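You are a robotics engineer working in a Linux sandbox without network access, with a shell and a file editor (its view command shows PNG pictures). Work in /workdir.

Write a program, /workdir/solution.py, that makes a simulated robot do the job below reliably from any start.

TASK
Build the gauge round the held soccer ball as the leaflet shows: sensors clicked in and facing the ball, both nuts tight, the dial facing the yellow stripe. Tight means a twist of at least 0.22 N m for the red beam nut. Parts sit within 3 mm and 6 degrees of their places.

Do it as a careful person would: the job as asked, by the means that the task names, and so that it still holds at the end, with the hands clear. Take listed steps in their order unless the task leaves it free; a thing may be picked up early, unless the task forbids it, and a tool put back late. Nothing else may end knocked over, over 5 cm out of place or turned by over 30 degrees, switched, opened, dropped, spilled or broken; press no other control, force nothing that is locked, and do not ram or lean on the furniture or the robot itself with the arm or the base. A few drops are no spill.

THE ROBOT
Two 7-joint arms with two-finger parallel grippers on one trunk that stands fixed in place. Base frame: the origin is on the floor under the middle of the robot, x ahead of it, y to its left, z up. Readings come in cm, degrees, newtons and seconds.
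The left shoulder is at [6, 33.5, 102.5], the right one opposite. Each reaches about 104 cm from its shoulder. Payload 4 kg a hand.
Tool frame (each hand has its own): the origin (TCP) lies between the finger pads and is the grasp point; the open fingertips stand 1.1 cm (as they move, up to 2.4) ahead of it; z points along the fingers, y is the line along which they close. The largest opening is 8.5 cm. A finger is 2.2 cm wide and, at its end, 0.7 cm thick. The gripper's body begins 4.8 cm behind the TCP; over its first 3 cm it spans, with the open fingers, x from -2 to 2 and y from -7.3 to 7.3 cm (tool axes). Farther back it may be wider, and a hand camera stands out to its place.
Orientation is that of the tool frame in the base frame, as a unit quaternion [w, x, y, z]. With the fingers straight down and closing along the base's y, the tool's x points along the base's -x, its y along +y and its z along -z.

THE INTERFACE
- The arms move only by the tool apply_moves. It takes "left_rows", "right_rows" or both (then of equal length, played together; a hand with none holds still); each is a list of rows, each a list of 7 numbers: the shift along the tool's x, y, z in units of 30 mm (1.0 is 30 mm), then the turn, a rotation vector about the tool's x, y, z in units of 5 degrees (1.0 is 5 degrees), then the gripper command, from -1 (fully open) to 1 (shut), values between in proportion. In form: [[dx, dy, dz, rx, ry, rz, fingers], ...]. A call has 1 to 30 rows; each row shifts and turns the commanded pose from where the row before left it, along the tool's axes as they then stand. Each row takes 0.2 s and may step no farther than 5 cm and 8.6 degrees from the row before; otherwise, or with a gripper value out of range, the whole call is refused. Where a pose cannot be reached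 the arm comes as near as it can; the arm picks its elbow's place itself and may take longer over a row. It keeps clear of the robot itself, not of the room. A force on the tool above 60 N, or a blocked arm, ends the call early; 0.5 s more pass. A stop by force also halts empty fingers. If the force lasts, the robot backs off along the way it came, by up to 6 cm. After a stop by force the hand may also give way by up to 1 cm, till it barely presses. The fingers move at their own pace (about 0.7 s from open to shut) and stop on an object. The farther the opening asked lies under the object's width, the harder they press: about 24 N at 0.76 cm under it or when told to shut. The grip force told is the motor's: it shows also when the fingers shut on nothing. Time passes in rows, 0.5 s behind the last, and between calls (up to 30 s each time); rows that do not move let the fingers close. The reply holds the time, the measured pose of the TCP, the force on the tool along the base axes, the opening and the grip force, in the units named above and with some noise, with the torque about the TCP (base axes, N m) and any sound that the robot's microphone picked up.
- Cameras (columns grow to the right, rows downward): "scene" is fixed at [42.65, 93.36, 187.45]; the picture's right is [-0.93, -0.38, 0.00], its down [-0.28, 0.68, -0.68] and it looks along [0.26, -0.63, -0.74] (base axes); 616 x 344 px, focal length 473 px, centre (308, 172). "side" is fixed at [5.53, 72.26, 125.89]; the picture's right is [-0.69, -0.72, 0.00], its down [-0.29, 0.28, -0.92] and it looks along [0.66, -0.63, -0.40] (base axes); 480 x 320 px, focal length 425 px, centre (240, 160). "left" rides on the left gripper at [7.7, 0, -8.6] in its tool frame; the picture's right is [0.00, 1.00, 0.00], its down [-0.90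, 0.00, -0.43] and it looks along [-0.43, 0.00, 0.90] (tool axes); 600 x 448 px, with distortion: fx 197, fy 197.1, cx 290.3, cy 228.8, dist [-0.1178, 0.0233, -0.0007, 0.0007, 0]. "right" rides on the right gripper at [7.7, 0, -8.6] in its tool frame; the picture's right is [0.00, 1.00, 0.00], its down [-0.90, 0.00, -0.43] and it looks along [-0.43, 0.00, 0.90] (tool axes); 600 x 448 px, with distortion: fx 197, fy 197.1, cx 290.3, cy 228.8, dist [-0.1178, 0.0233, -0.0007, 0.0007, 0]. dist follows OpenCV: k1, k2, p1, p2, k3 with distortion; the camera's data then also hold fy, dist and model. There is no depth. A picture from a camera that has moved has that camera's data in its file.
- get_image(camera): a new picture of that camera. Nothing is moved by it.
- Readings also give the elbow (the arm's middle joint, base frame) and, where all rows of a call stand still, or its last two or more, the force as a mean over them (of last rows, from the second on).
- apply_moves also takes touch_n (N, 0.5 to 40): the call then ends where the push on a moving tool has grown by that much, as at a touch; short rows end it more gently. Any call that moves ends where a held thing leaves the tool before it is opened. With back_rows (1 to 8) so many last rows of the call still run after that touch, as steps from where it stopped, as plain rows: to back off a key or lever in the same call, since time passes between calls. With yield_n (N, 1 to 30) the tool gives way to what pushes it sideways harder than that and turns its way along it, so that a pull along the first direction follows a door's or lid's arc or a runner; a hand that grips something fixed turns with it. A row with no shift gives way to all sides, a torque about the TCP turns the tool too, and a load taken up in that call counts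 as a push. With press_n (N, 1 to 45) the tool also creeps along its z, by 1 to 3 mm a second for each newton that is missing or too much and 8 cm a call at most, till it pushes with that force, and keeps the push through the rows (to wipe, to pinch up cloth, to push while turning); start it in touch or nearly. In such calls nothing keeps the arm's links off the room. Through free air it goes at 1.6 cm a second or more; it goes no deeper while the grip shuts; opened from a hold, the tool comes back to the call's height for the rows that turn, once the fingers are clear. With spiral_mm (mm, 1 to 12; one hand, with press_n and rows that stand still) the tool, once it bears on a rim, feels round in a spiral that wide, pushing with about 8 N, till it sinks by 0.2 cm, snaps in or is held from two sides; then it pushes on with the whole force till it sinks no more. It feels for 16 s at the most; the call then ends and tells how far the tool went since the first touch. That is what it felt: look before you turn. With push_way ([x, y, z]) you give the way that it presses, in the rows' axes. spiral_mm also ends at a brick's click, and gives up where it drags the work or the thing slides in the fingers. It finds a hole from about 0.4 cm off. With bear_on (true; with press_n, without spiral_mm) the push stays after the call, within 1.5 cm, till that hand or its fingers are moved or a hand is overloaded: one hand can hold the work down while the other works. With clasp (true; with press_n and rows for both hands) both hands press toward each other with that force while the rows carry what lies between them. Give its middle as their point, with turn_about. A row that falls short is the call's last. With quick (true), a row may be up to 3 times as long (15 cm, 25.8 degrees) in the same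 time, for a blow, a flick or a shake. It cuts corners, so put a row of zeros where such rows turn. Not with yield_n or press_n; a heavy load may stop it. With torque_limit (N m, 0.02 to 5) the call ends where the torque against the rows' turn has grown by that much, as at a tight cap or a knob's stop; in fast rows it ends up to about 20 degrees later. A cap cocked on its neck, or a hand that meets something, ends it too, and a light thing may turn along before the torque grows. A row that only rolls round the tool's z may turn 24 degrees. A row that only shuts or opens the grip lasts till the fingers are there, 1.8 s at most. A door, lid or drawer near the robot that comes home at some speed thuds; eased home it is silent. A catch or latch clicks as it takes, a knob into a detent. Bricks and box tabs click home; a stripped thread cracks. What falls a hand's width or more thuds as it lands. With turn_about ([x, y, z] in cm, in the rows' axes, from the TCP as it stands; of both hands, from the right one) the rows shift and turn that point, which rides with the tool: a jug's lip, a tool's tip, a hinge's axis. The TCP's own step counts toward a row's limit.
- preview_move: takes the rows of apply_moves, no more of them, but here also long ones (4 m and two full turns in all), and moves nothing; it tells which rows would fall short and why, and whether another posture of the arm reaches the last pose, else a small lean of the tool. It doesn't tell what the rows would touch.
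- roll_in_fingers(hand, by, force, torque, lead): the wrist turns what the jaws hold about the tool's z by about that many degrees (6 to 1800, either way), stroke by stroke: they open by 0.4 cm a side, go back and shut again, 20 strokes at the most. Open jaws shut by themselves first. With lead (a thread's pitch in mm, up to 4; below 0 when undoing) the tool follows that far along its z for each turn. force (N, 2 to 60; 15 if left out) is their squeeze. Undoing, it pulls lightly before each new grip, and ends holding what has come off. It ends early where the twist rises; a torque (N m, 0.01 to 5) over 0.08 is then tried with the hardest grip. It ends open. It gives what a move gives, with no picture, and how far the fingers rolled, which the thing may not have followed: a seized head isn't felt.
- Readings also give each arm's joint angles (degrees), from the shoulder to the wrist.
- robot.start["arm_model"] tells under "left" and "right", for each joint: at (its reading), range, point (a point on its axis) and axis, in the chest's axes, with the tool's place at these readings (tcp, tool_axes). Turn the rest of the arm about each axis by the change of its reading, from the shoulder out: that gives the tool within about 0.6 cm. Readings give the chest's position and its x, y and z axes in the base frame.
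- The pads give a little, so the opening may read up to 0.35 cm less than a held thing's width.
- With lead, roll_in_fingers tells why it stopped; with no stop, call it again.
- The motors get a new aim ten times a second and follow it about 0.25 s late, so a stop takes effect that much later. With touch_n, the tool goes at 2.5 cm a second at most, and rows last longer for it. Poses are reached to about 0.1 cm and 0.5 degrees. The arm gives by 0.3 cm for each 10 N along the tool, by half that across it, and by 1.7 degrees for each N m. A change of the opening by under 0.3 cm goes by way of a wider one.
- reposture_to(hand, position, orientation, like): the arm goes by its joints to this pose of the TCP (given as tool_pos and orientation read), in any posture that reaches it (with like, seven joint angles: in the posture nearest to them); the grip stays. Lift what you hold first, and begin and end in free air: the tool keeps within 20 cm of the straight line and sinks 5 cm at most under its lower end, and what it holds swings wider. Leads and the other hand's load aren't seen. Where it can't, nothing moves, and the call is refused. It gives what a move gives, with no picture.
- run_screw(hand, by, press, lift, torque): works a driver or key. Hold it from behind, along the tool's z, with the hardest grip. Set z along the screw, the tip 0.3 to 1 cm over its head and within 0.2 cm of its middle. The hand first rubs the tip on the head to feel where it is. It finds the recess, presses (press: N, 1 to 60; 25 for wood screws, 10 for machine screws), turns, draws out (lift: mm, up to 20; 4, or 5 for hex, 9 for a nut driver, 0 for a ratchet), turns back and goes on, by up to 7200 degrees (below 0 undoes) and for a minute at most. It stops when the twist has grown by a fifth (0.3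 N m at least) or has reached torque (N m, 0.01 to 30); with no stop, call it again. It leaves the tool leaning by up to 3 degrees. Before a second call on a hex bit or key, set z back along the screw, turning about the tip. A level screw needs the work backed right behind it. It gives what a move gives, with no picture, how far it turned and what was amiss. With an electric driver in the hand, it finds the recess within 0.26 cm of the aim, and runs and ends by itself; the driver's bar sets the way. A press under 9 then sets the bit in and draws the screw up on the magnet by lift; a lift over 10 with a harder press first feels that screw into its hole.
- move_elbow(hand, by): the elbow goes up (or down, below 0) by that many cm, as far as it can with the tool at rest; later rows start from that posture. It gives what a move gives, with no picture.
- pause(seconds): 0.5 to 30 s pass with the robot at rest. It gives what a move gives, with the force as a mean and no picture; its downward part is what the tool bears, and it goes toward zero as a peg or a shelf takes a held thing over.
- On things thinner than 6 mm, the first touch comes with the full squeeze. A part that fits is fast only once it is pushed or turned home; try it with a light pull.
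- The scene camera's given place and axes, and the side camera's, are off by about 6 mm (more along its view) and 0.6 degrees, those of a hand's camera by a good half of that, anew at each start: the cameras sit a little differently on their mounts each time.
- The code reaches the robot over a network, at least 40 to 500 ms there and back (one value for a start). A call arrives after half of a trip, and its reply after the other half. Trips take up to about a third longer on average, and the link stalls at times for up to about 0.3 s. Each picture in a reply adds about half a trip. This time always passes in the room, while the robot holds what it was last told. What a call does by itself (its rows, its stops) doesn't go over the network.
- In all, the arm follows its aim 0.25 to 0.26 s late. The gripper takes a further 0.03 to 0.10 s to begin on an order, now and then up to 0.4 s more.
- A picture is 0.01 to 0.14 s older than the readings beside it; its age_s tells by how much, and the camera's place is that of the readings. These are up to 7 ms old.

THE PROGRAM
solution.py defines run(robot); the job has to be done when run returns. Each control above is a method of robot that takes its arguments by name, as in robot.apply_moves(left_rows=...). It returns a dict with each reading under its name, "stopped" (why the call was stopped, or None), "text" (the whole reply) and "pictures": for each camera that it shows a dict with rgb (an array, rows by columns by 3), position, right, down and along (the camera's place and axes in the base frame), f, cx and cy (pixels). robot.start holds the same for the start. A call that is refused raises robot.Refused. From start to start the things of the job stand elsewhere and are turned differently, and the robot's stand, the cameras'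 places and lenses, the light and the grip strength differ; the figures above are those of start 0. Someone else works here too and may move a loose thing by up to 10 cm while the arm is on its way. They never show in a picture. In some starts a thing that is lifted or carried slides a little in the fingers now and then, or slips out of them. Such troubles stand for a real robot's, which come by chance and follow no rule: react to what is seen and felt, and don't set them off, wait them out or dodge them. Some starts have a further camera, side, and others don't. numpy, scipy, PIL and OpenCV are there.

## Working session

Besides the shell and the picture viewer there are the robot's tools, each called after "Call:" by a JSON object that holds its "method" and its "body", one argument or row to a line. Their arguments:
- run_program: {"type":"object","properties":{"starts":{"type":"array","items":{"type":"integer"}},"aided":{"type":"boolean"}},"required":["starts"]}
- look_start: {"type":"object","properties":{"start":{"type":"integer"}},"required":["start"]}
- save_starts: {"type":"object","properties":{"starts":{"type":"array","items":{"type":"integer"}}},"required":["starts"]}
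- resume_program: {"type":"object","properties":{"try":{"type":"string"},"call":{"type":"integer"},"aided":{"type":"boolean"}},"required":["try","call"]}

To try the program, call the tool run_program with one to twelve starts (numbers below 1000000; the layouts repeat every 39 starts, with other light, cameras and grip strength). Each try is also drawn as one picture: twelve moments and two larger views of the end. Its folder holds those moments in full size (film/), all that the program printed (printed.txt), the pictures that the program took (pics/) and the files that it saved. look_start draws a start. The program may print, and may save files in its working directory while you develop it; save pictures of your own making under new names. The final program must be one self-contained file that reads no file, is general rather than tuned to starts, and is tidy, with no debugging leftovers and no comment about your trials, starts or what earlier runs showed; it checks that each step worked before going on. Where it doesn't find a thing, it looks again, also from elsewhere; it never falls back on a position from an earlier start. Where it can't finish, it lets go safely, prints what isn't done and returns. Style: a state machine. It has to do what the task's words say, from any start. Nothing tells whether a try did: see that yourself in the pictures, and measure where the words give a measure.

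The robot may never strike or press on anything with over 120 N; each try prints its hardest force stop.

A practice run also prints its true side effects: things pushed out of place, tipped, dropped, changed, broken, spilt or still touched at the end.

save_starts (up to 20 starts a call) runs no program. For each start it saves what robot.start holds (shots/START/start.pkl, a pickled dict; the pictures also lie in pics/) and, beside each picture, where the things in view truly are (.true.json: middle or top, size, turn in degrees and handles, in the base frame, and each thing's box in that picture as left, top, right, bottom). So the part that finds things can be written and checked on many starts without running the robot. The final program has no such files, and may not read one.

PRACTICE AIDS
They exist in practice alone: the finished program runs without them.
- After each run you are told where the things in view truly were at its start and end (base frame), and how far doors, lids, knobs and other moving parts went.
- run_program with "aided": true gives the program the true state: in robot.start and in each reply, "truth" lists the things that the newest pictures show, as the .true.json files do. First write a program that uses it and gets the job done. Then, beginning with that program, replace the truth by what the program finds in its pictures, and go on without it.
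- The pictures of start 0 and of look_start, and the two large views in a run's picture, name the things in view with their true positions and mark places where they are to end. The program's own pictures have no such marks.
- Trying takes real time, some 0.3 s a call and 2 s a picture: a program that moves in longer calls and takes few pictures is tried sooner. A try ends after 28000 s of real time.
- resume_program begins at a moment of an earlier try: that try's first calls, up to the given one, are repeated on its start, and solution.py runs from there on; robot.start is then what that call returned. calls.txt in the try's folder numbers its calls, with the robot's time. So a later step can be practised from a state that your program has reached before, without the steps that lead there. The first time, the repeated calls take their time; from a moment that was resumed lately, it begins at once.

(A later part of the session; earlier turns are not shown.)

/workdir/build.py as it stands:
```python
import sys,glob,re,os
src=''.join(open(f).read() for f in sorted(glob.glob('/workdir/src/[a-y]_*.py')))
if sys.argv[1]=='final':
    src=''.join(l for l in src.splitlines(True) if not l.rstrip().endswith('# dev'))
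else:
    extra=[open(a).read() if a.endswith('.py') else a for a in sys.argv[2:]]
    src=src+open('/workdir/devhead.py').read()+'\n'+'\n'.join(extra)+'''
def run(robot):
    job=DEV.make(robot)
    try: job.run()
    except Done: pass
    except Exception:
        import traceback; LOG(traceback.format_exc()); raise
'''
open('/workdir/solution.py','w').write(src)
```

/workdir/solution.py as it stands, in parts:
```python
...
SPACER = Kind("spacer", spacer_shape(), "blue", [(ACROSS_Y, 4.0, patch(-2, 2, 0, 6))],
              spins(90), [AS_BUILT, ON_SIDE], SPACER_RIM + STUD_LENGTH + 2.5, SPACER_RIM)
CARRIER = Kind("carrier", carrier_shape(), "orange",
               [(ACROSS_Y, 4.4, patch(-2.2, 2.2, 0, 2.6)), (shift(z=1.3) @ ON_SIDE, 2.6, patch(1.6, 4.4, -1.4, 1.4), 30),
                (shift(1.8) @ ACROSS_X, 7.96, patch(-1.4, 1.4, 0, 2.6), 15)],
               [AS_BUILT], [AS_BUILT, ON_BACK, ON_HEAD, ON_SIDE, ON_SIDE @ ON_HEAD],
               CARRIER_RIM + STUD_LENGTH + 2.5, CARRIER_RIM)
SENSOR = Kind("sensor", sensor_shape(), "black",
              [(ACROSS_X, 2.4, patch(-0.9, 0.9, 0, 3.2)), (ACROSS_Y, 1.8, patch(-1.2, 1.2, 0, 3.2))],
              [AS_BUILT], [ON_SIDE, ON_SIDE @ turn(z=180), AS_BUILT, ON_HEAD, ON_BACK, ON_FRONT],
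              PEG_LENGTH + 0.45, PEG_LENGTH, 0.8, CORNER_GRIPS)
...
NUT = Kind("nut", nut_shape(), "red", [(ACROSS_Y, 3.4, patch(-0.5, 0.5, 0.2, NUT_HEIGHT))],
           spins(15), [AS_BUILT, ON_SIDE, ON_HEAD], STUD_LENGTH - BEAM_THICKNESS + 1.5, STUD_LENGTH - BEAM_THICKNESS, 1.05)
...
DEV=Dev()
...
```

```bash
cd /workdir && cat src/h_job.py
```

```text
# --------------------------------------------------------------------------- the job

SIDES = {"right": -1, "left": 1}
OVERVIEWS = {"right": [shift(55, -45, 105) @ aim(0, 20), shift(50, -14, 100) @ aim(5, 22)],
             "left": [shift(55, 25, 105) @ aim(0, 20)]}
PARKING = {"right": shift(41, -49, 108) @ aim(0, 25), "left": shift(41, 49, 108) @ aim(0, 25)}
# Where a hand looks from: its place from the base's middle, its yaw and its pitch, for the left side.
CLOSE_LOOKS = [(-16, 17, 14, -10, 22), (-5, 28, 16, -55, 20), (7, 35, 19, 0, 20), (-16, 36, 19, 0, 15)]
FURTHER_LOOKS = [(-22, 0, 17, 0, 25), (10, 30, 20, -35, 40), (-8, 47, 22, -15, 25), (-18, 22, 30, 0, 20),
                 (-12, 18, 42, 0, 22), (-12, 5, 44, 0, 22)]
FACE_LOOK = (-17, 0, 32, 0, 45)
LIFT = 3.5                  # how far a part is taken straight up off the bench
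PECKS = [(0, 0), (-1, 0), (1, 0), (0, -1), (0, 1), (-1, -1), (1, 1), (-1, 1), (1, -1), (0, 0)]
STROKE = 105                # how far a nut is turned with one grip
THREAD_HEIGHT = 0.75        # how far over its seat a nut meets the thread
NUT_TORQUE = 0.35           # N m
MOST_SETBACKS = 8           # in one step


class Step:
    """One part to be built in; seat is its place in the base's axes."""

    def __init__(self, name, kind, seat):
        self.name, self.kind, self.seat = name, kind, seat
        self.done, self.detours = False, 0
        self.shunned = []       # moves that the arm could not begin

    def allows(self, move):
        return not any(move.resembles(other) for other in self.shunned)


def leaflet_steps():
    """The steps in the leaflet's order."""
    def pair(kind, height, reach=POST_REACH):
        return [Step(f"{side} {kind.name}", kind, shift(0, sign * reach, height) @ turn(z=-90 * sign))
                for side, sign in SIDES.items()]

    carriers, beam_top = SOCKET_HEIGHT + SPACER_HEIGHT, POST_LENGTH + BEAM_THICKNESS
    return [*pair(POST, 0), *pair(SPACER, SOCKET_HEIGHT), *pair(CARRIER, carriers),
            *pair(SENSOR, carriers + CARRIER_HEIGHT, POST_REACH - SENSOR_REACH),
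            Step("beam", BEAM, shift(z=POST_LENGTH) @ turn(z=90)), *pair(NUT, beam_top),
            Step("bush", BUSH, shift(z=beam_top)), Step("dial", DIAL, shift(z=BALL_HEIGHT + BALL_RADIUS + DIAL_STEM))]


class Job:
    """A state machine: each state is a method that returns the next state, or None at the end.

    survey -> next_step -> plan -> approach -> pick -> bring -> put [-> sink [-> screw or check_stem]]
    -> release [-> snap] -> inspect -> next_step [-> check_face] -> tick_off -> next_step ... -> finish.
    A Setback leads to recover, and from there to look_round or carry_on; too many of them lead to give_up.
    """

    def __init__(self, robot):
        self.robot, readings = robot, dict(robot.start)
        self.arms = {hand: Arm(robot, hand, readings) for hand in SIDES}
        self.steps = leaflet_steps()
        self.bench = Bench([step.kind for step in self.steps])
        self.step = self.part = self.arm = self.move = None
        self.final = False      # whether the move under way ends in the part's seat
        self.setbacks = 0

    def run(self):
        state = self.survey
        state = DEV.begin(self, state)  # dev
        while state:
            try:
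                DEV.enter(self, state)  # dev
                state = state()
            except (Setback, self.robot.Refused) as trouble:
                print(f"{self.step.name if self.step else 'survey'}: {trouble}")
                LOG("SETBACK", trouble)  # dev
                self.setbacks += 1
                state = self.recover if self.setbacks <= MOST_SETBACKS else self.give_up

    # ----------------------------------------------------------------------- getting about

    def room(self, arm):
        """What one arm has to keep clear of, the other arm included."""
        return self.bench.room(balls=[ball for other in self.arms.values() if other is not arm for ball in other.bulk()])

    def park(self, arm):
        if apart(arm.aimed, PARKING[arm.hand])[0] > 1:
            arm.go(PARKING[arm.hand], self.room(arm))
            if abs(arm.reading("elbow")[1]) < 28:       # it would be in the other arm's way
                arm.raise_elbow(20)

    def make_room_for(self, arm):
        for other in self.arms.values():
            if other is not arm:
                self.park(other)

    def look_from(self, arm, tool):
        arm.go(tool, self.room(arm))
        return arm.look()

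    def lookouts(self, arm, looks):
        sign, middle = SIDES[arm.hand], shift(*self.bench.base[:3, 3])
        return [middle @ shift(x, sign * y, z) @ aim(sign * yaw, pitch) for x, y, z, yaw, pitch in looks]

    # ----------------------------------------------------------------------- seats

    @property
    def seat(self):
        return self.bench.base @ self.step.seat

    def loose_parts(self):
        """The parts that could serve for this step; one that is already on the seat is the only one."""
        loose = [part for part in self.bench.parts if part.kind is self.step.kind and not part.built and part.pose is not None]
        return [part for part in loose if self.on_seat(part)] or loose

    def on_seat(self, part):
        """Whether a part is in its seat or on the way into it."""
        x, y, z = part.middle - carry(self.seat, part.kind.middle)
        return math.hypot(x, y) < 1.2 and -1 < z < part.kind.hover and lean(part.pose) < 20

    def is_home(self, part):
        kind, (x, y, z) = part.kind, part.middle - carry(self.seat, part.kind.middle)
        if kind in (SENSOR, NUT):
            return part.fast and self.on_seat(part) and kind.angle(part.pose, self.seat) < 30
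        askew = lean(part.pose) > 12 if kind is BUSH else kind.angle(part.pose, self.seat) > 5
        return math.hypot(x, y) < 0.6 and -1 < z < 0.4 and not askew

    def target(self, part):
        """The part's seat. The fingers hold a sensor and the bush too low to take them all the way home."""
        kind, room = part.kind, self.bench.room(part)
        if kind is SENSOR:
            side = np.sign(self.step.seat[1, 3])
            pose = self.seat @ shift(z=0.55) @ turn(y=-2) @ turn(z=-2 * side)      # leaning away from the ball
            lead = np.array([[0, 0, kind.hover - 0.55], [-2.5, -0.3 * side, 3.5]]) @ self.bench.base[:3, :3].T
            return Site(pose, lead, room, kind.rim, kind.home, cramped=True)
        short = 0.5 if kind is BUSH else 0
        return Site(raised(self.seat, short), straight_up(kind.hover - short), room, kind.rim, kind.home, STROKE * (kind is NUT))

    def source(self, part, target):
        """Where a part is taken from. One that sits badly in its seat is drawn out the way it went in."""
        if not self.on_seat(part):
            depth = (DIAL_STEM if part.kind is DIAL else PEG_LENGTH + 0.5) * in_block(part.pose)
            return Site(part.pose, straight_up(depth + LIFT), target.room)
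        out = max((part.pose - target.poses[0])[2, 3], 0)
        return target.but(poses=part.pose, lead=target.lead - out * UP)

    def stops(self, part):
        """Sites at which a part can be set down: the hole in the block that it came in, and the bench."""
        room = self.bench.room(part)
        if part.hole is not None:
            depth, step = (PEG_LENGTH, 180) if part.kind is SENSOR else (DIAL_STEM, 30)
            yield Site(part.hole @ spins(step), np.outer([depth + 0.45, depth + 3.5], UP), room, depth)
        for rest in part.kind.rests:
            poses = self.bench.free_places(part, part.kind, rest)
            if len(poses):
                yield Site(poses, straight_up(LIFT), room)

    # ----------------------------------------------------------------------- states: finding things

    def survey(self):
        """Finds the base, with it how the two hand cameras really sit, and then the parts."""
        self.bench.base, views = None, []
        for hand, arm in self.arms.items():
            aside = shift(*DICE.normal(0, min(self.setbacks, 2), 3))
            own = [self.look_from(arm, aside @ tool) for tool in OVERVIEWS[hand]]
            arm.lens.wood = wood_tint(own)
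            views += own
        self.bench.base = find_stripe(views)
        if self.bench.base is None:
            raise Setback("the yellow stripe is not to be seen")
        for arm in self.arms.values():
            self.make_room_for(arm)
            views += [self.look_from(arm, aside @ tool) for tool in self.lookouts(arm, CLOSE_LOOKS)]
            self.park(arm)
            views.append(arm.look())
        base = calibrate(views, self.bench.base)
        if base is None:
            raise Setback("the base does not fit its pictures")
        self.bench.base = base
        self.bench.find_leaflet(views)
        if self.bench.leaflet is None and not self.setbacks:
            raise Setback("the leaflet is not to be seen")
        self.setbacks = 0
        for part in self.bench.parts:
            self.bench.find(part, views)
        return self.look_round

    def look_round(self):
        """Looks for the parts that are not known, from one place after another, the likeliest first."""
        bench = self.bench
        lost = [part for part in bench.parts if part.pose is None]
        if not lost:
            return self.next_step
        place = next((part.last_seen for part in lost if part.last_seen is not None), bench.base[:3, 3])
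        lookouts = [(arm, tool) for arm in self.arms.values() for tool in self.lookouts(arm, CLOSE_LOOKS + FURTHER_LOOKS)]
        lookouts.sort(key=lambda lookout: np.linalg.norm((carry(lookout[1], np.array([5, 0, 12])) - place) * [1, 1, 0.7]))
        lookouts.sort(key=lambda lookout, first=lookouts[0][0]: lookout[0] is not first)
        views = []
        for arm, tool in lookouts:
            if bench.room().tool_gaps(tool[None], gripper_balls(WIDEST))[0] < 2:
                continue
            self.make_room_for(arm)
            if arm.asked_opening < WIDEST:
                arm.open_to(WIDEST)
            try:
                views.append(self.look_from(arm, tool))
            except NoWay:
                continue
            if len(views) > 1:
                self.seek(lost, views[-4:])
            if all(part.pose is not None for part in lost):
                break
        return self.next_step

    def seek(self, parts, views):
        """Looks for lost parts in some views, first on the seat. A part that fell may have shifted the leaflet."""
        self.bench.find_leaflet(views)
        for part in parts:
            if part.pose is None and part is self.part and self.final and not self.step.done:
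                search, freedom = self.bench.search(views, part), propped(part.kind, self.seat)
                match = max((search.near(raised(self.seat, share * part.kind.rim), freedom) for share in (0, 0.5, 1)),
                            key=lambda match: match.sure * match.merit)
                DEV.found(part, match)  # dev
                if match.sure:
                    part.pose, part.level = match.pose, False
            if part.pose is None:
                self.bench.find(part, views)

    def next_step(self):
        self.step = next((step for step in self.steps if not step.done), None)
        if self.step is None:
            return self.finish
        parts = self.loose_parts()
        if not parts:
            self.setbacks += 2
            raise Setback("the part is not to be seen")
        if self.is_home(parts[0]):
            self.part = parts[0]
            return self.check_face if self.part.kind is DIAL else self.tick_off
        if parts[0] is self.part and self.part.kind is SENSOR and self.on_seat(self.part) and self.setbacks < 2:
            return self.snap
        return self.plan

    # ----------------------------------------------------------------------- states: planning

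    def plan(self):
        """Chooses the part, the arm and the grip; a part is set down between where none will do."""
        for self.final, moves in self.choices():
            for move in moves:
                move.cost += 0.5 * self.setbacks * DICE.random()
            self.move = best_of(moves, 2 if self.final else 8)
            if self.move:
                self.part, self.arm = self.move.part, self.move.arm
                self.step.detours += not self.final
                LOG("plan", self.final, self.arm.hand, self.move.cost, self.move.strain, desc(self.move.take.tool), self.move.take.opening, "->", desc(self.move.leave.tool), self.move.leave.opening)  # dev
                LOG("  route", len(self.move.rows), "risk %.1f" % drop_risk(self.move.rows[:, :3, 3], self.bench.ball).sum(), self.move.rows[::3, :3, 3].round().astype(int).tolist())  # dev
                return self.approach
        self.step.shunned.clear()
        if self.setbacks % 2:
            for part in self.loose_parts():
                part.forget()
        raise Setback("there is no way to take it to its place")

    def choices(self):
        """Lists of moves, from the plainest on, and whether they end in the seat."""
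        parts = self.loose_parts()
        yield True, [move for part in parts for move in self.direct_moves(part)]
        for stops in zip(*map(self.stops, parts)) if self.step.detours < 6 else ():
            yield False, [move for part, stop in zip(parts, stops) for move in self.detours(part, stop)]
        if self.step.detours < 8:
            yield False, [move for part in parts if not self.on_seat(part) for move in self.fetches(part)]

    def moves_between(self, arm, part, source, target):
        return list(filter(self.step.allows, moves_between(arm, part, source, target)))

    def direct_moves(self, part):
        moves, site = [], self.target(part)
        for arm in self.arms.values():
            target = Options(part.kind, site, arm.chain)
            source = Options(part.kind, self.source(part, site), arm.chain, np.isfinite(target.least))
            moves += self.moves_between(arm, part, source, target)
        for move in moves:
            move.cost += apart(part.pose, self.seat)[0] / 25
        return moves

    def stop_cost(self, start, stop):
        """What it costs to set a part down at a place on its way to the seat; more near the bench's edge."""
        return (apart(start, stop)[0] + apart(stop, self.seat)[0]) / 40 + 8 * drop_risk(stop[:3, 3] + 8 * UP, self.bench.ball)

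    def detours(self, part, stop, most=4):
        """Moves to a place from which another grip or the other arm can take the part to its seat."""
        kind, target = part.kind, self.target(part)
        source, fitting, legs = self.source(part, target), kind.over_bench(stop.poses[0]), {}
        for arm, site in itertools.product(self.arms.values(), (source, target)):
            there = Options(kind, site, arm.chain, fitting)
            here = Options(kind, stop, arm.chain, there.cheapest_grips())
            legs[arm, site] = there, (here.by_pose() + there.least + kind.grips[2]).min(1)
< truncated lines 295-384 >
...      part.pose = self.bench.search([*part.views[-2:], view], part).fit(part.pose, freedom).pose
        tool = part.pose @ take.grip
        if apart(arm.tool, tool)[0] > 0.15:
            arm.aimed = arm.tool
            arm.glide(tool, step=0.3, touch_n=6)
        arm.open_to(0)
        if self.move.loose and 1 < arm.opening < self.move.width:
            self.move.width = round(arm.opening + 0.1, 1)
        if not arm.grips(self.move.width):
            arm.open_to(take.opening)
            part.forget()
            raise Setback("the fingers did not close on it")
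        if part.kind is NUT and self.on_seat(part):
            self.move.leave = take
        # The pads centre the part and square it up; what is left is a shift and a turn between them.
        miss = inverse(arm.tool) @ tool
        arm.held = shift(miss[0, 3], 0, miss[2, 3]) @ turn(y=rotation_vector(miss)[1]) @ inverse(take.grip)
        part.note_hole()
        arm.load, arm.width, arm.heard_snap, part.pose, part.views = part, self.move.width, False, None, []
        return self.screw if self.move.leave is take else self.bring

    def bring(self):
        arm, take = self.arm, self.move.take
        lead = [shift(*offset) @ arm.aimed for offset in take.site.lead]
        lead[-1] = between(lead[-2] if len(lead) > 1 else arm.aimed, lead[-1], 0.85)
        arm.fly([*along([arm.aimed, *lead, take.top], 1.3)[1:], *self.move.rows])
        return self.put

    def check_hold(self):
        """Looks how the part sits in the fingers, and takes note if it has slid."""
        arm, kind = self.arm, self.part.kind
        if not arm.grips(arm.width):
            raise Setback("it has left the fingers")
        view = arm.look()
        search, pose = self.bench.search([view], self.part), view.tool @ arm.held
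        match = search.near(pose, gripped(kind, view.tool, arm.held))
        DEV.match("hold", match, pose, kind, view.tool)  # dev
        if not match.likely:
            match = search.near(pose, gripped(kind, view.tool, arm.held, 3))
            DEV.match("wide hold", match, pose, kind, view.tool)  # dev
            if match.support < 0.75 or not match.sure:
                return
        distance, angle = apart(view.tool, match.pose @ inverse(arm.held))
        if distance > 0.2 or angle > 1.5:
            arm.held = inverse(view.tool) @ match.pose

    def holding_at(self, offset):
        """The tool's pose that holds the part at a shift from where it is to be left."""
        return shift(*offset) @ self.move.leave.part @ inverse(self.arm.held)

    def height(self):
        """How far the held part is over its seat, or over the place where it is to be set down."""
        middle, goal = self.part.kind.middle, self.seat if self.final else self.move.leave.part
        return (carry(self.arm.tool @ self.arm.held, middle) - carry(goal, middle))[2]

    def lower(self):
        """Lowers the part straight down till it bears, slowly near the rim and near the end."""
        arm, site = self.arm, self.move.leave.site
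        start = self.height()
        heights, end = [start], (site.poses[0] - self.seat)[2, 3] if site.cramped else -1.2
        while heights[-1] > end:
            slow = abs(heights[-1] - site.rim) < 1.2 or heights[-1] < 1.2
            heights.append(max(heights[-1] - (0.2 if slow else 0.5), end))
        arm.play([raised(arm.aimed, height - start) for height in heights[1:]], touch_n=5)
        LOG("height", self.height())  # dev
        if not arm.grips(arm.width):
            raise Setback("it has left the fingers")

    def put(self):
        """Lowers the part into its place by touch; where it bears on the rim, tries a little to each side."""
        arm, site = self.arm, self.move.leave.site
        self.check_hold()
        distance, angle = apart(self.holding_at(site.lead[-1]), self.move.leave.top)
        if distance > 0.8 or angle > 5:
            return self.carry_on
        if arm.glide(*map(self.holding_at, site.lead[::-1]), step=1.0, **({"touch_n": 5} if site.cramped else {})):
            raise Setback("the hand met something over the place")
        arm.aimed = arm.tool
        if not site.rim:
            self.lower()
            return self.release
        inside = site.rim - 2 if self.part.kind is DIAL else max(0.7 * site.rim, site.rim - 1.5, site.home)
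        above = self.holding_at(site.lead[0])
        for x, y in np.array(PECKS) * (0.2 if self.part.kind is SENSOR else 0.3):
            arm.glide_freely(raised(arm.aimed, min(0.8, (above - arm.aimed)[2, 3])), step=0.5)
            arm.glide_freely(moved_to(above, np.r_[above[:2, 3] + [x, y], arm.aimed[2, 3]]), step=0.5)
            self.lower()
            if self.height() < inside:
                return self.sink
        if self.part.kind is DIAL:      # feeling round would let its thin stem slide off the beam
            raise Setback("it does not go into its place")
        return self.sink

    def sink(self):
        """Takes the part the rest of the way home; where it sticks, feels round for the way on."""
        arm, kind, site, spirals = self.arm, self.part.kind, self.move.leave.site, 0
        while self.height() > site.home:
            before = self.height()
            self.lower()
            if self.height() > before - 0.15:
                if spirals == 2 and self.height() < min(3, site.rim / 2):
                    break       # it may have slid in the fingers; the next look will tell
                if spirals == 2:
                    raise Setback("it does not go into its place")
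                spirals += 1
                arm.play([arm.aimed] * 3, spiral_mm=5, **arm.pressing(6 if kind is SENSOR else 12))
                LOG("height", self.height())  # dev
        if kind is NUT and self.height() < THREAD_HEIGHT / 2:
            arm.glide_freely(self.holding_at(site.lead[0]), step=1.0)
            arm.held = kind.turned_round(arm.held)
            raise Setback("it slid over the thread, so it is upside down")
        return {NUT: self.screw, DIAL: self.check_stem}.get(kind, self.release)

    def check_stem(self):
        """Looks whether the dial has gone down into its hole, not beside it, before the fingers let go."""
        arm = self.arm
        self.check_hold()
        dial, hole = arm.tool @ arm.held, self.move.leave.part
        if np.linalg.norm((dial - hole)[:2, 3]) > 0.9 or self.height() > 1.5 or lean(dial) > 12:
            raise Setback("its stem is not in the hole")
        return self.release

    def screw(self):
        """Runs a nut down its stud, stroke by stroke, and tightens it."""
        arm, part, opening = self.arm, self.part, self.move.leave.opening
        axis, start, misses = carry(arm.tool @ arm.held, part.kind.middle), raised(arm.tool, -self.height()), 0
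        spare = Room([box(0, 130, -70, 70, 0, self.seat[2, 3])], []).tool_gaps(start[None], gripper_balls(arm.width))[0]
        start = raised(start, -np.clip(spare - 0.35, -0.2, 0.3))      # as low as the beam lets the fingers go
        LOG("spare", spare)  # dev
        part.pose, part.level, arm.load = self.seat, False, None      # the stud keeps it from here on

        def turned(tool, angles):
            return [shift(*axis) @ turn(z=-angle) @ shift(*-axis) @ tool for angle in angles]

        def swing_back():
            angle = apart(start, arm.aimed)[1]
            rows = [arm.aimed, *turned(start, np.linspace(angle, 0, 2 + int(angle / 8))[1:])]
            arm.play(rows, [opening] * len(rows))
            arm.aimed = arm.tool

        def tighten():
            swing_back()
            arm.play([start, start], [opening, 0])
            for angle in range(3, STROKE, 3):
                arm.play(turned(start, [angle] * 3))
                LOG("tighten", angle, "twist", arm.twist(axis))  # dev
                if arm.twist(axis) > NUT_TORQUE:
                    return True
                if angle > 12 and arm.twist(axis) < 0.06:
                    return False
            return False

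        arm.play(turned(arm.aimed, np.linspace(5, STROKE, 21)), torque_limit=0.25, **arm.pressing(5))
        for _ in range(40):
            swing_back()
            rows = [start, start, *turned(start, np.linspace(7.5, STROKE, 14))]
            stopped = arm.play(rows, [opening] + [arm.width - 0.45] * (len(rows) - 1), torque_limit=0.15)
            _ % 4 == 0 and DEV.nut(self)  # dev
            misses = 0 if arm.grips(arm.width) else misses + 1
            if misses == 3:
                arm.open_to(opening)
                part.forget()
                raise Setback("it has left its stud")
            if stopped and tighten():
                part.fast = True
                swing_back()
                return self.release
        arm.open_to(opening)
        raise Setback("it does not get tight")

    def release(self):
        arm, part, leave = self.arm, self.part, self.move.leave
        tool = arm.tool
        arm.open_to(leave.opening)
        part.pose, part.level, arm.load = self.seat if self.final else leave.part, not self.final, None
        arm.glide_freely(shift(*(leave.back - leave.tool)[:3, 3]) @ tool, step=1.0 if leave.site.cramped else 2.0)
        return self.snap if leave.site.cramped else self.inspect

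    def snap(self):
        """Presses a sensor home with the edge of the shut fingertips, till it clicks."""
        arm, side = self.arm, np.sign(self.step.seat[1, 3])
        camera_up = self.move.leave.tool[2, 0] > 0
        top = moved_to(self.bench.base, carry(self.seat, np.array([0.1, 0, SENSOR_HEIGHT])))
        tool = top @ aim(6 * side, 45, camera_up) @ shift(1.1 if camera_up else -1.1, 0, -fingertip(0))
        self.make_room_for(arm)
        arm.open_to(0)
        arm.go(raised(tool, 2), self.room(arm))
        for force in (6, 12, 18):
            touched = arm.glide(raised(tool, -0.8), step=0.25, touch_n=force)
            height = (arm.tool - tool)[2, 3]
            LOG("snap", arm.heard_snap, height)  # dev
            arm.glide_freely(raised(tool, 2))
            self.part.fast = arm.heard_snap or bool(touched and force > 15 and abs(height) < 0.15)
            if self.part.fast:
                break
        arm.glide_freely(arm.aimed @ shift(z=-6))
        arm.open_to(5)
        if not self.part.fast:
            self.part.forget()
            raise Setback("it does not click")
        return self.inspect

    def inspect(self):
        """Looks whether the part is where it was left."""
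        part, view = self.part, self.arm.look()
        freedom = seated(part.kind) if self.final else part.freedom(part.pose)
        match = self.bench.search([view], part).near(part.pose, freedom)
        DEV.match("inspect", match, part.pose, part.kind)  # dev
        if not match.likely:
            part.forget()
            raise Setback("it is not to be seen where it was left")
        if match.sure:
            part.pose, part.views = match.pose, [view]
        if self.final and not self.is_home(part):
            part.forget()
            raise Setback("it does not sit as it should")
        return self.next_step

    def check_face(self):
        """Looks at the dial from the side of the stripe."""
        arm, part = self.arm, self.part
        self.make_room_for(arm)
        search = self.bench.search([self.look_from(arm, tool) for tool in self.lookouts(arm, [FACE_LOOK])], part)
        match = search.near(part.pose, seated(DIAL))
        DEV.match("face %.1f" % search.facing(part.pose), match, part.pose, DIAL)  # dev
        if not match.likely or search.facing(match.pose) < 1:
            part.forget()
            raise Setback("it is not to be seen from the front")
        part.pose = match.pose
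        if DIAL.angle(part.pose, self.seat) > 20:
            raise Setback("it does not face the stripe")
        return self.tick_off

    def tick_off(self):
        self.part.built = self.step.done = True
        self.part.pose, self.setbacks = self.seat, 0
        return self.next_step

    # ----------------------------------------------------------------------- states: mishaps and the end

    def free_hands(self):
        """Takes note of a lost load, and draws the empty hands out of tight places."""
        for arm in self.arms.values():
            if arm.load and not arm.grips(arm.width):
                arm.load.lose(arm.tool[:3, 3])
                arm.load = None
                if arm.opening > 0.3:
                    arm.open_to(arm.opening + 1)
            if not arm.load:
                arm.back_out(self.bench.room())

    def recover(self):
        self.free_hands()
        if self.step is None and not any(part.pose is not None for part in self.bench.parts):
            return self.survey
        return self.carry_on if self.arm and self.arm.load else self.look_round

    def carry_on(self):
        """With the part still in the fingers, finds a new way to its seat, or else to a free place."""
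        arm, part, leave = self.arm, self.part, self.move.leave
        arm.aimed = arm.tool
        x, y, z = carry(arm.tool @ arm.held, part.kind.middle) - carry(leave.part, part.kind.middle) - leave.site.lead[0]
        if math.hypot(x, y) < (4 if part.kind is DIAL else 1.5) and z < 0:
            arm.glide_freely(raised(arm.aimed, -z), step=1.0)
        self.check_hold()
        seats = [(True, self.target(part))] if self.final and self.setbacks < 3 else []
        for final, site in seats + [(False, stop) for stop in self.stops(part) if self.setbacks < 4 or not stop.rim]:
            options = Options(part.kind, site, arm.chain, grips=(inverse(arm.held)[None], np.array([arm.width]), np.zeros(1)))
            options.costs += [self.stop_cost(arm.tool, pose) for pose in options.parts]
            for stance in options.stances(0, 6):
                if stance.settle(arm.chain, True):
                    arm.go(stance.top, self.room(arm), stance.path(True), stance.postures, stance.strain)
                    self.final, self.move.leave = final, stance
                    return self.put
        raise Setback("there is no place to put it")

    def give_up(self):
        """Sets down what is held, and ends."""
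        try:
            self.free_hands()
            if self.arm and self.arm.load:
                self.carry_on()
                self.put()
                self.release()
        except (Setback, self.robot.Refused) as trouble:
            print(f"letting go: {trouble}")
        return self.finish

    def finish(self):
        """Takes the hands away and tells what is left undone."""
        for arm in self.arms.values():
            try:
                self.park(arm)
            except (Setback, self.robot.Refused) as trouble:
                print(f"parking: {trouble}")
        undone = [step.name for step in self.steps if not step.done]
        print("Not done: " + ", ".join(undone) if undone else "The gauge is built.")


def run(robot):
    Job(robot).run()
```

```bash
cd /workdir && sed -n 293,388p src/h_job.py; cat devhead.py; cat x5.py; cat fk.sh fr.sh
```

```text
            here = Options(kind, stop, arm.chain, there.cheapest_grips())
            legs[arm, site] = there, (here.by_pose() + there.least + kind.grips[2]).min(1)
        extras = [self.stop_cost(part.pose, pose) + kind.angle(pose, self.seat) / 120
                  if apart(pose, part.pose)[0] > 3 or kind.angle(pose, part.pose) > 20 else np.inf for pose in stop.poses]
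        totals = [(legs[first, source][1][i] + legs[second, target][1][i] + extra, first, second, i)
                  for first, second in itertools.product(self.arms.values(), repeat=2) for i, extra in enumerate(extras)]
        totals, found = sorted((total for total in totals if total[0] < np.inf), key=lambda total: total[0]), []
        for _ in range(10):
            if not totals or len(found) == most:
                break
            (_, first, second, i), both = totals.pop(0), []
            for arm, site in ((first, source), (second, target)):
                there = legs[arm, site][0]
                here = Options(kind, stop.but(poses=stop.poses[i]), arm.chain, there.cheapest_grips())
                both.append(self.moves_between(arm, part, *((there, here) if site is source else (here, there))))
            onward = both[0] and best_of(both[1], 1, 3)
            for move in both[0] if onward else ():
                move.cost += onward.price + extras[i]
            if onward and best_of(both[0], 1, 3):
                found.append(best_of(both[0], 1, 3))
                totals = [total for total in totals if total[2] is not second or apart(*stop.poses[[i, total[3]]])[0] > 12]
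        return found

    def fetches(self, part):
        """Moves that take a part out of an awkward place with whatever grip there is, to where there is a way on."""
        kind, room = part.kind.as_it_lies(part.pose), self.bench.room(part)
        stop = Site(self.bench.free_places(part, kind, kind.laid(part.pose), 2.9), straight_up(LIFT), room)
        sources = {arm: Options(kind, Site(part.pose, straight_up(1.2), room), arm.chain) for arm in self.arms.values()}

        def ends(arm, poses):
            return Options(kind, stop.but(poses=poses), arm.chain, sources[arm].cheapest_grips())

        costs = np.min([(ends(arm, stop.poses).by_pose() + source.least + kind.grips[2]).min(1)
                        for arm, source in sources.items()], 0) + [self.stop_cost(self.seat, pose) for pose in stop.poses]
        fallback = []
        while np.isfinite(costs.min(initial=np.inf)):
            pose = stop.poses[costs.argmin()]
            moves = [move for arm, source in sources.items() for move in self.moves_between(arm, part, source, ends(arm, pose))]
            if moves and self.leads_on(part, pose):
                return moves
            fallback, judge = fallback or moves, part.kind if moves else kind
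            costs[[judge.angle(other, pose) < 1 and abs(other - pose)[1, 3] < 40 for other in stop.poses]] = np.inf
        return fallback if self.step.detours < 2 else []

    def leads_on(self, part, pose):
        """Whether a part could be taken to its seat if it lay at a pose."""
        here, part.pose = part.pose, pose
        found = best_of(self.direct_moves(part), 1, 4) or any(self.detours(part, stop, 1) for stop in self.stops(part))
        part.pose = here
        return found

    # ----------------------------------------------------------------------- states: moving a part

    def approach(self):
        """Brings the open hand before the part and looks whether all is still as planned."""
        arm, part, take = self.arm, self.part, self.move.take
        self.make_room_for(arm)
        arm.open_to(take.opening)
        try:
            arm.go(take.back, self.room(arm), self.move.path, self.move.postures, self.move.strain)
        except NoWay:
            self.step.shunned.append(self.move)
            raise
        view = arm.look()
        match = self.bench.search([view], part).near(take.part, part.freedom(take.part))
        DEV.match("approach", match, take.part, part.kind)  # dev
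        if match.likely:
            part.pose = match.pose
            part.views.append(view)
        else:
            part.forget()
        if self.bench.review(view) or part.pose is None:
            raise Setback("something has been moved")
        distance, angle = apart(part.pose @ take.grip, take.tool)
        if distance > 0.8 or angle > 6:
            raise Setback("it lies otherwise than planned for")
        return self.pick

    def pick(self):
        """Puts the fingers round the part, looks once more, and grips."""
        arm, part, take = self.arm, self.part, self.move.take
        tool = part.pose @ take.grip
        if arm.glide(tool @ inverse(take.tool) @ take.back, tool, touch_n=6):
            part.forget()
            raise Setback("the fingers met something on their way to it")
        view, freedom = arm.look(), part.freedom(part.pose)
        DEV.match("alone", self.bench.search([view], part).fit(part.pose, freedom), part.pose, part.kind)  # dev
        if self.bench.search([view], part).fit(part.pose, freedom).refuted:
            part.forget()
            raise Setback("it is not between the fingers")
        DEV.match("between", self.bench.search([*part.views[-2:], view], part).fit(part.pose, freedom), part.pose, part.kind)  # dev
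        part.pose = self.bench.search([*part.views[-2:], view], part).fit(part.pose, freedom).pose
        tool = part.pose @ take.grip
        if apart(arm.tool, tool)[0] > 0.15:
            arm.aimed = arm.tool
            arm.glide(tool, step=0.3, touch_n=6)
import sys,os,glob,json,pickle,re,resource
sys.path.insert(0,'/workdir')
from devlog import *
def true_parts(things):
    out=[]
    for t in things:
        c=t['centre']; n=t['name']; y=t['yaw']; z0,z1=t['foot_top_z']; T=shift(c[0],c[1],z0)@turn(z=y)
        if n=='profile post': out.append((POST,shift(*c)@turn(z=y)@turn(x=-t['tilt'])@shift(z=-15.3)))
        if n=='square spacer': out.append((SPACER,T))
        if n=='sensor carrier': out.append((CARRIER,T@shift(-1.8)))
        if n=='gauge beam': out.append((BEAM,T))
        if n=='gauge bush': out.append((BUSH,T@shift(z=1.4)))
        if n=='red beam nut': out.append((NUT,T))
        if n=='distance sensor': out.append((SENSOR,T@shift(z=1.0)))
        if n=='dial gauge': out.append((DIAL,T@turn(z=90)@shift(z=3.6)))
    return out


class Pk(pickle.Pickler):
    def persistent_id(s,o):
        if o is DEV.robot: return 'robot'
        if isinstance(o,View):
            if not hasattr(o,'file'):
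                DEV.k+=1; o.file=os.path.abspath('view%d.pkl'%DEV.k)
                pickle.dump((o.smooth.astype(np.float16),o.tool,o.opening),open(o.file,'wb'))
            return (o.file,o.lens)
        if isinstance(o,Kind): return 'g:'+o.name.upper()
        if isinstance(o,type) and globals().get(o.__name__) is o and o.__module__==Job.__module__: return 'g:'+o.__name__
class Upk(pickle.Unpickler):
    seen={}
    def persistent_load(s,i):
        if isinstance(i,tuple):
            if (id(s),i[0]) not in s.seen:
                v=View.__new__(View); sm,v.tool,v.opening=pickle.load(open(i[0],'rb')); v.smooth=sm.astype(np.float32)
                v.file,v.lens=i; v.maps={}; v.gripper=Solids(gripper_boxes(v.opening)); s.__dict__.setdefault('mine',{})
                return s.mine.setdefault(i[0],v)
        return DEV.robot if i=='robot' else globals()[i[2:]]
class Dev:
    stop_after=None; script=None; at=None; then=None; robot=None; resumed=None
    def begin(s,job,state):
        job.steps=[t for t in job.steps if t.kind not in s.skip]
        if s.resumed: state=getattr(job,s.then or s.resumed)
        if s.script:
            s.script(job); s.enter(job,job.finish); return getattr(job,s.then) if s.then else None
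        return state
    def make(s,robot):
        st=robot.start; s.robot=robot
        s.start=int(re.findall(r'start(\d+)',os.getcwd())[-1])
        if st['time']==0: return Job(robot)
        fs=sorted(glob.glob('/workdir/runs/%s/st_%d-*%s.pkl'%(*s.load,s.at or '')),key=lambda f:int(f.split('-')[-2])); f=fs[0]
        job=Upk(open(f,'rb')).load(); s.resumed=f.split('-')[-1][:-4]; LOG.n=s.load[1]; LOG.t=st['time']
        job.arms['left'].readings.update(st); LOG('RESUMED',f,st['time'])
        for a in job.arms.values():
            if apart(a.aimed,a.tool)[0]>.4: a.aimed=a.tool
        return job
    k=0; bad=0; cap=2700; most=12
    def enter(s,job,state):
        LOG.tag='%s/%s'%(job.step.name if job.step else '',state.__name__); LOG('==',LOG.tag,'n',LOG.n,'cpu %.0f'%time.process_time(),'mem',resource.getrusage(0).ru_maxrss//1000)
        s.k+=1
        if True:
            r=job.arms['left'].readings; r.pop('pictures',None)
            Pk(open('st_%d-%.1f-%d-%s.pkl'%(LOG.n,LOG.t,s.k,state.__name__),'wb')).dump(job)
        s.bad+=state.__name__=='recover'
        if LOG.t>s.cap or s.bad>s.most: raise Done()
        if state.__name__=='next_step':
            if s.stop_after is not None and sum(t.done for t in job.steps)>=s.stop_after: raise Done()
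    def fill(s,job):
        import tools
        T=true_parts(tools.truth(s.start%39))
        for K,p in T:
            next(q for q in job.bench.parts if q.kind is K and q.pose is None).pose=p
        for q in job.bench.parts: q.note_hole()
        job.bench.place_block()
    def found(s,part,m):
        if m is None: return LOG('  found',part.kind.name,None)
        c=carry(m.pose,CENTRE[part.kind.name]); tr=''
        T=[t for t in s.truth or [] if t['name']==NAMES[part.kind.name]]
        if T: t=min(T,key=lambda t:np.linalg.norm(t['centre']-c)); tr='true %s tilt %s'%(t['centre'],t.get('tilt'))
        LOG('  found',part.kind.name,c.round(1),'lean %.0f yaw %.0f sup %.2f n %d sc %.2f'%(lean(m.pose),np.degrees(np.arctan2(m.pose[1,0],m.pose[0,0])),m.support,m.count,m.score),tr)
    def review(s,bench,view,near):
        o=[]
        for p in near:
            m=bench.search([view],p).fit(p.pose,p.freedom(p.pose))
            if m.samples>=40 and m.merit<.45: o.append('%s %d %.2f %.2f'%(p.kind.name,m.samples,m.support,m.score))
        if o: LOG('  review',' | '.join(o))
    def match(s,name,m,pose,kind,frame=None):
        F=np.eye(4) if frame is None else frame.copy()
        if frame is None: F[:3,3]=carry(pose,kind.middle)
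        tr=''
        if s.truth:
            c=carry(m.pose,CENTRE[kind.name]); T=[t for t in s.truth if t['name']==NAMES[kind.name]]
            if T:
                t=min(T,key=lambda t:np.linalg.norm(t['centre']-c)); tr='ERR %s tilt %s/%.0f'%((c-t['centre']).round(2),t.get('tilt'),lean(m.pose))
                if frame is not None: tr+=' prior %s'%(carry(pose,CENTRE[kind.name])-t['centre']).round(2)
        LOG('  match',name,six(inverse(F)@m.pose@inverse(pose)@F),'sup %.2f n %d sc %.2f'%(m.support,m.count,m.score),tr)
        pickle.dump(dict(pose=m.pose,prior=pose),open('m%04d.pkl'%LOG.n,'wb'))
    def nut(s,job):
        job.arm.look()
        if s.truth: LOG('  nuts',[(t['centre'],t['yaw'],t['tilt']) for t in s.truth if 'nut' in t['name'] and t['centre'][2]>90])
    skip=()
    def predict(s,arm,rows): s.q=arm.chain.trace(arm.posture[None],rows)[0][-1,0]
    def compare(s,arm):
        if np.abs(s.q-arm.posture).max()>6: LOG('  posture off',s.q.round(),arm.posture.round())
    @property
    def truth(s):
        t=LOG.truth
        return t['things'] if isinstance(t,dict) and 'things' in t else t
NAMES=dict(post='profile post',spacer='square spacer',carrier='sensor carrier',beam='gauge beam',bush='gauge bush',nut='red beam nut',sensor='distance sensor',dial='dial gauge')
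CENTRE={k:np.array(v,float) for k,v in dict(post=(0,0,15.3),spacer=(0,0,3),carrier=(1.8,0,1.3),beam=(0,0,.8),bush=(0,0,-.2),nut=(0,0,.9),sensor=(0,0,1.1),dial=(0,0,2.3)).items()}
class Done(Exception): pass
DEV=Dev()
DEV.cap=3300; DEV.most=40
_bring,_plan,_give_up=Job.bring,Job.plan,Job.give_up
ODDS=dict(post=.12,spacer=.2,carrier=.35,sensor=.4,beam=.2,nut=.35,bush=.6,dial=.75)
def drops():
    if not hasattr(DEV,'drops'):
        g=np.random.default_rng(DEV.start+1000)
        DEV.drops={s.name:int(g.integers(7,42)) for s in leaflet_steps() if g.random()<ODDS[s.kind.name]}
        DEV.flip='dial' not in DEV.drops
        LOG('DROPS',DEV.drops)
    return DEV.drops
def bring(self):
    k=drops().pop(self.step.name,None)
    if k is None: return _bring(self)
    arm=self.arm
    def f(tools):
        del arm.fly
        j=max(6,min(k,len(tools)-2))
        arm.fly(tools[:j-4])
        arm.play(tools[j-4:j+1],[0]*2+[min(arm.width+1.5,8.5)]*3)
        arm.play([arm.aimed]*3)
        LOG('INJECT',self.step.name,j,len(tools),arm.tool[:3,3])
        arm.open_to(0)
        raise Setback('INJECTED at %s'%arm.tool[:3,3].round())
    arm.fly=f
    return _bring(self)
def plan(self):
    drops()
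    if self.step.kind is DIAL and DEV.flip:
        DEV.flip=False; p=self.loose_parts()[0]; p.pose=DIAL.turned_round(p.pose); print('FLIPPED')
    return _plan(self)
def give_up(self):
    r=_give_up(self)
    if self.step and self.step.kind in (SENSOR,NUT) and not self.arm.load:
        print('SKIPPED',self.step.name); self.step.done=True; self.setbacks=0
        bad=[p for p in self.bench.parts if p.kind is self.step.kind and not p.built]
        p=self.part if self.part in bad else bad[0]
        p.built=True
        if p.pose is None: self.bench.parts.remove(p)
        return self.next_step
    return r
Job.bring,Job.plan,Job.give_up=bring,plan,give_up
# fk.sh starts...
export OPENBLAS_NUM_THREADS=1
cp /workdir/solution.py /tmp/fsol/solution.py 2>/dev/null || (mkdir -p /tmp/fsol; cp /workdir/solution.py /tmp/fsol/)
printf '%s\n' "$@" | xargs -P ${P:-2} -I{} sh -c 'timeout 1500 python3 /workdir/fake.py {} > /tmp/fsol/out{}.txt 2>&1'
for i in "$@"; do echo "--- $i: $(tail -2 /tmp/fsol/out$i.txt | tr '\n' ' ') repos $(grep -c ' repos' /tmp/f_start$i/log.txt) $(grep 'robot time' /tmp/f_start$i/log.txt)"; grep -h "^plan\|SETB\|SHORT" /tmp/f_start$i/log.txt | awk '/SETB|SHORT|False/{print;f=1;next} f||$6>0.9{print} {f=0}' | cut -c1-170; done
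```

```bash
cd /workdir && cat > x7.py <<'EOF'
DEV.skip=(SPACER,CARRIER,SENSOR,NUT)
EOF
python3 build.py dev x7.py && tail -12 solution.py
```

```text
CENTRE={k:np.array(v,float) for k,v in dict(post=(0,0,15.3),spacer=(0,0,3),carrier=(1.8,0,1.3),beam=(0,0,.8),bush=(0,0,-.2),nut=(0,0,.9),sensor=(0,0,1.1),dial=(0,0,2.3)).items()}
class Done(Exception): pass
DEV=Dev()

DEV.skip=(SPACER,CARRIER,SENSOR,NUT)

def run(robot):
    job=DEV.make(robot)
    try: job.run()
    except Done: pass
    except Exception:
        import traceback; LOG(traceback.format_exc()); raise
```

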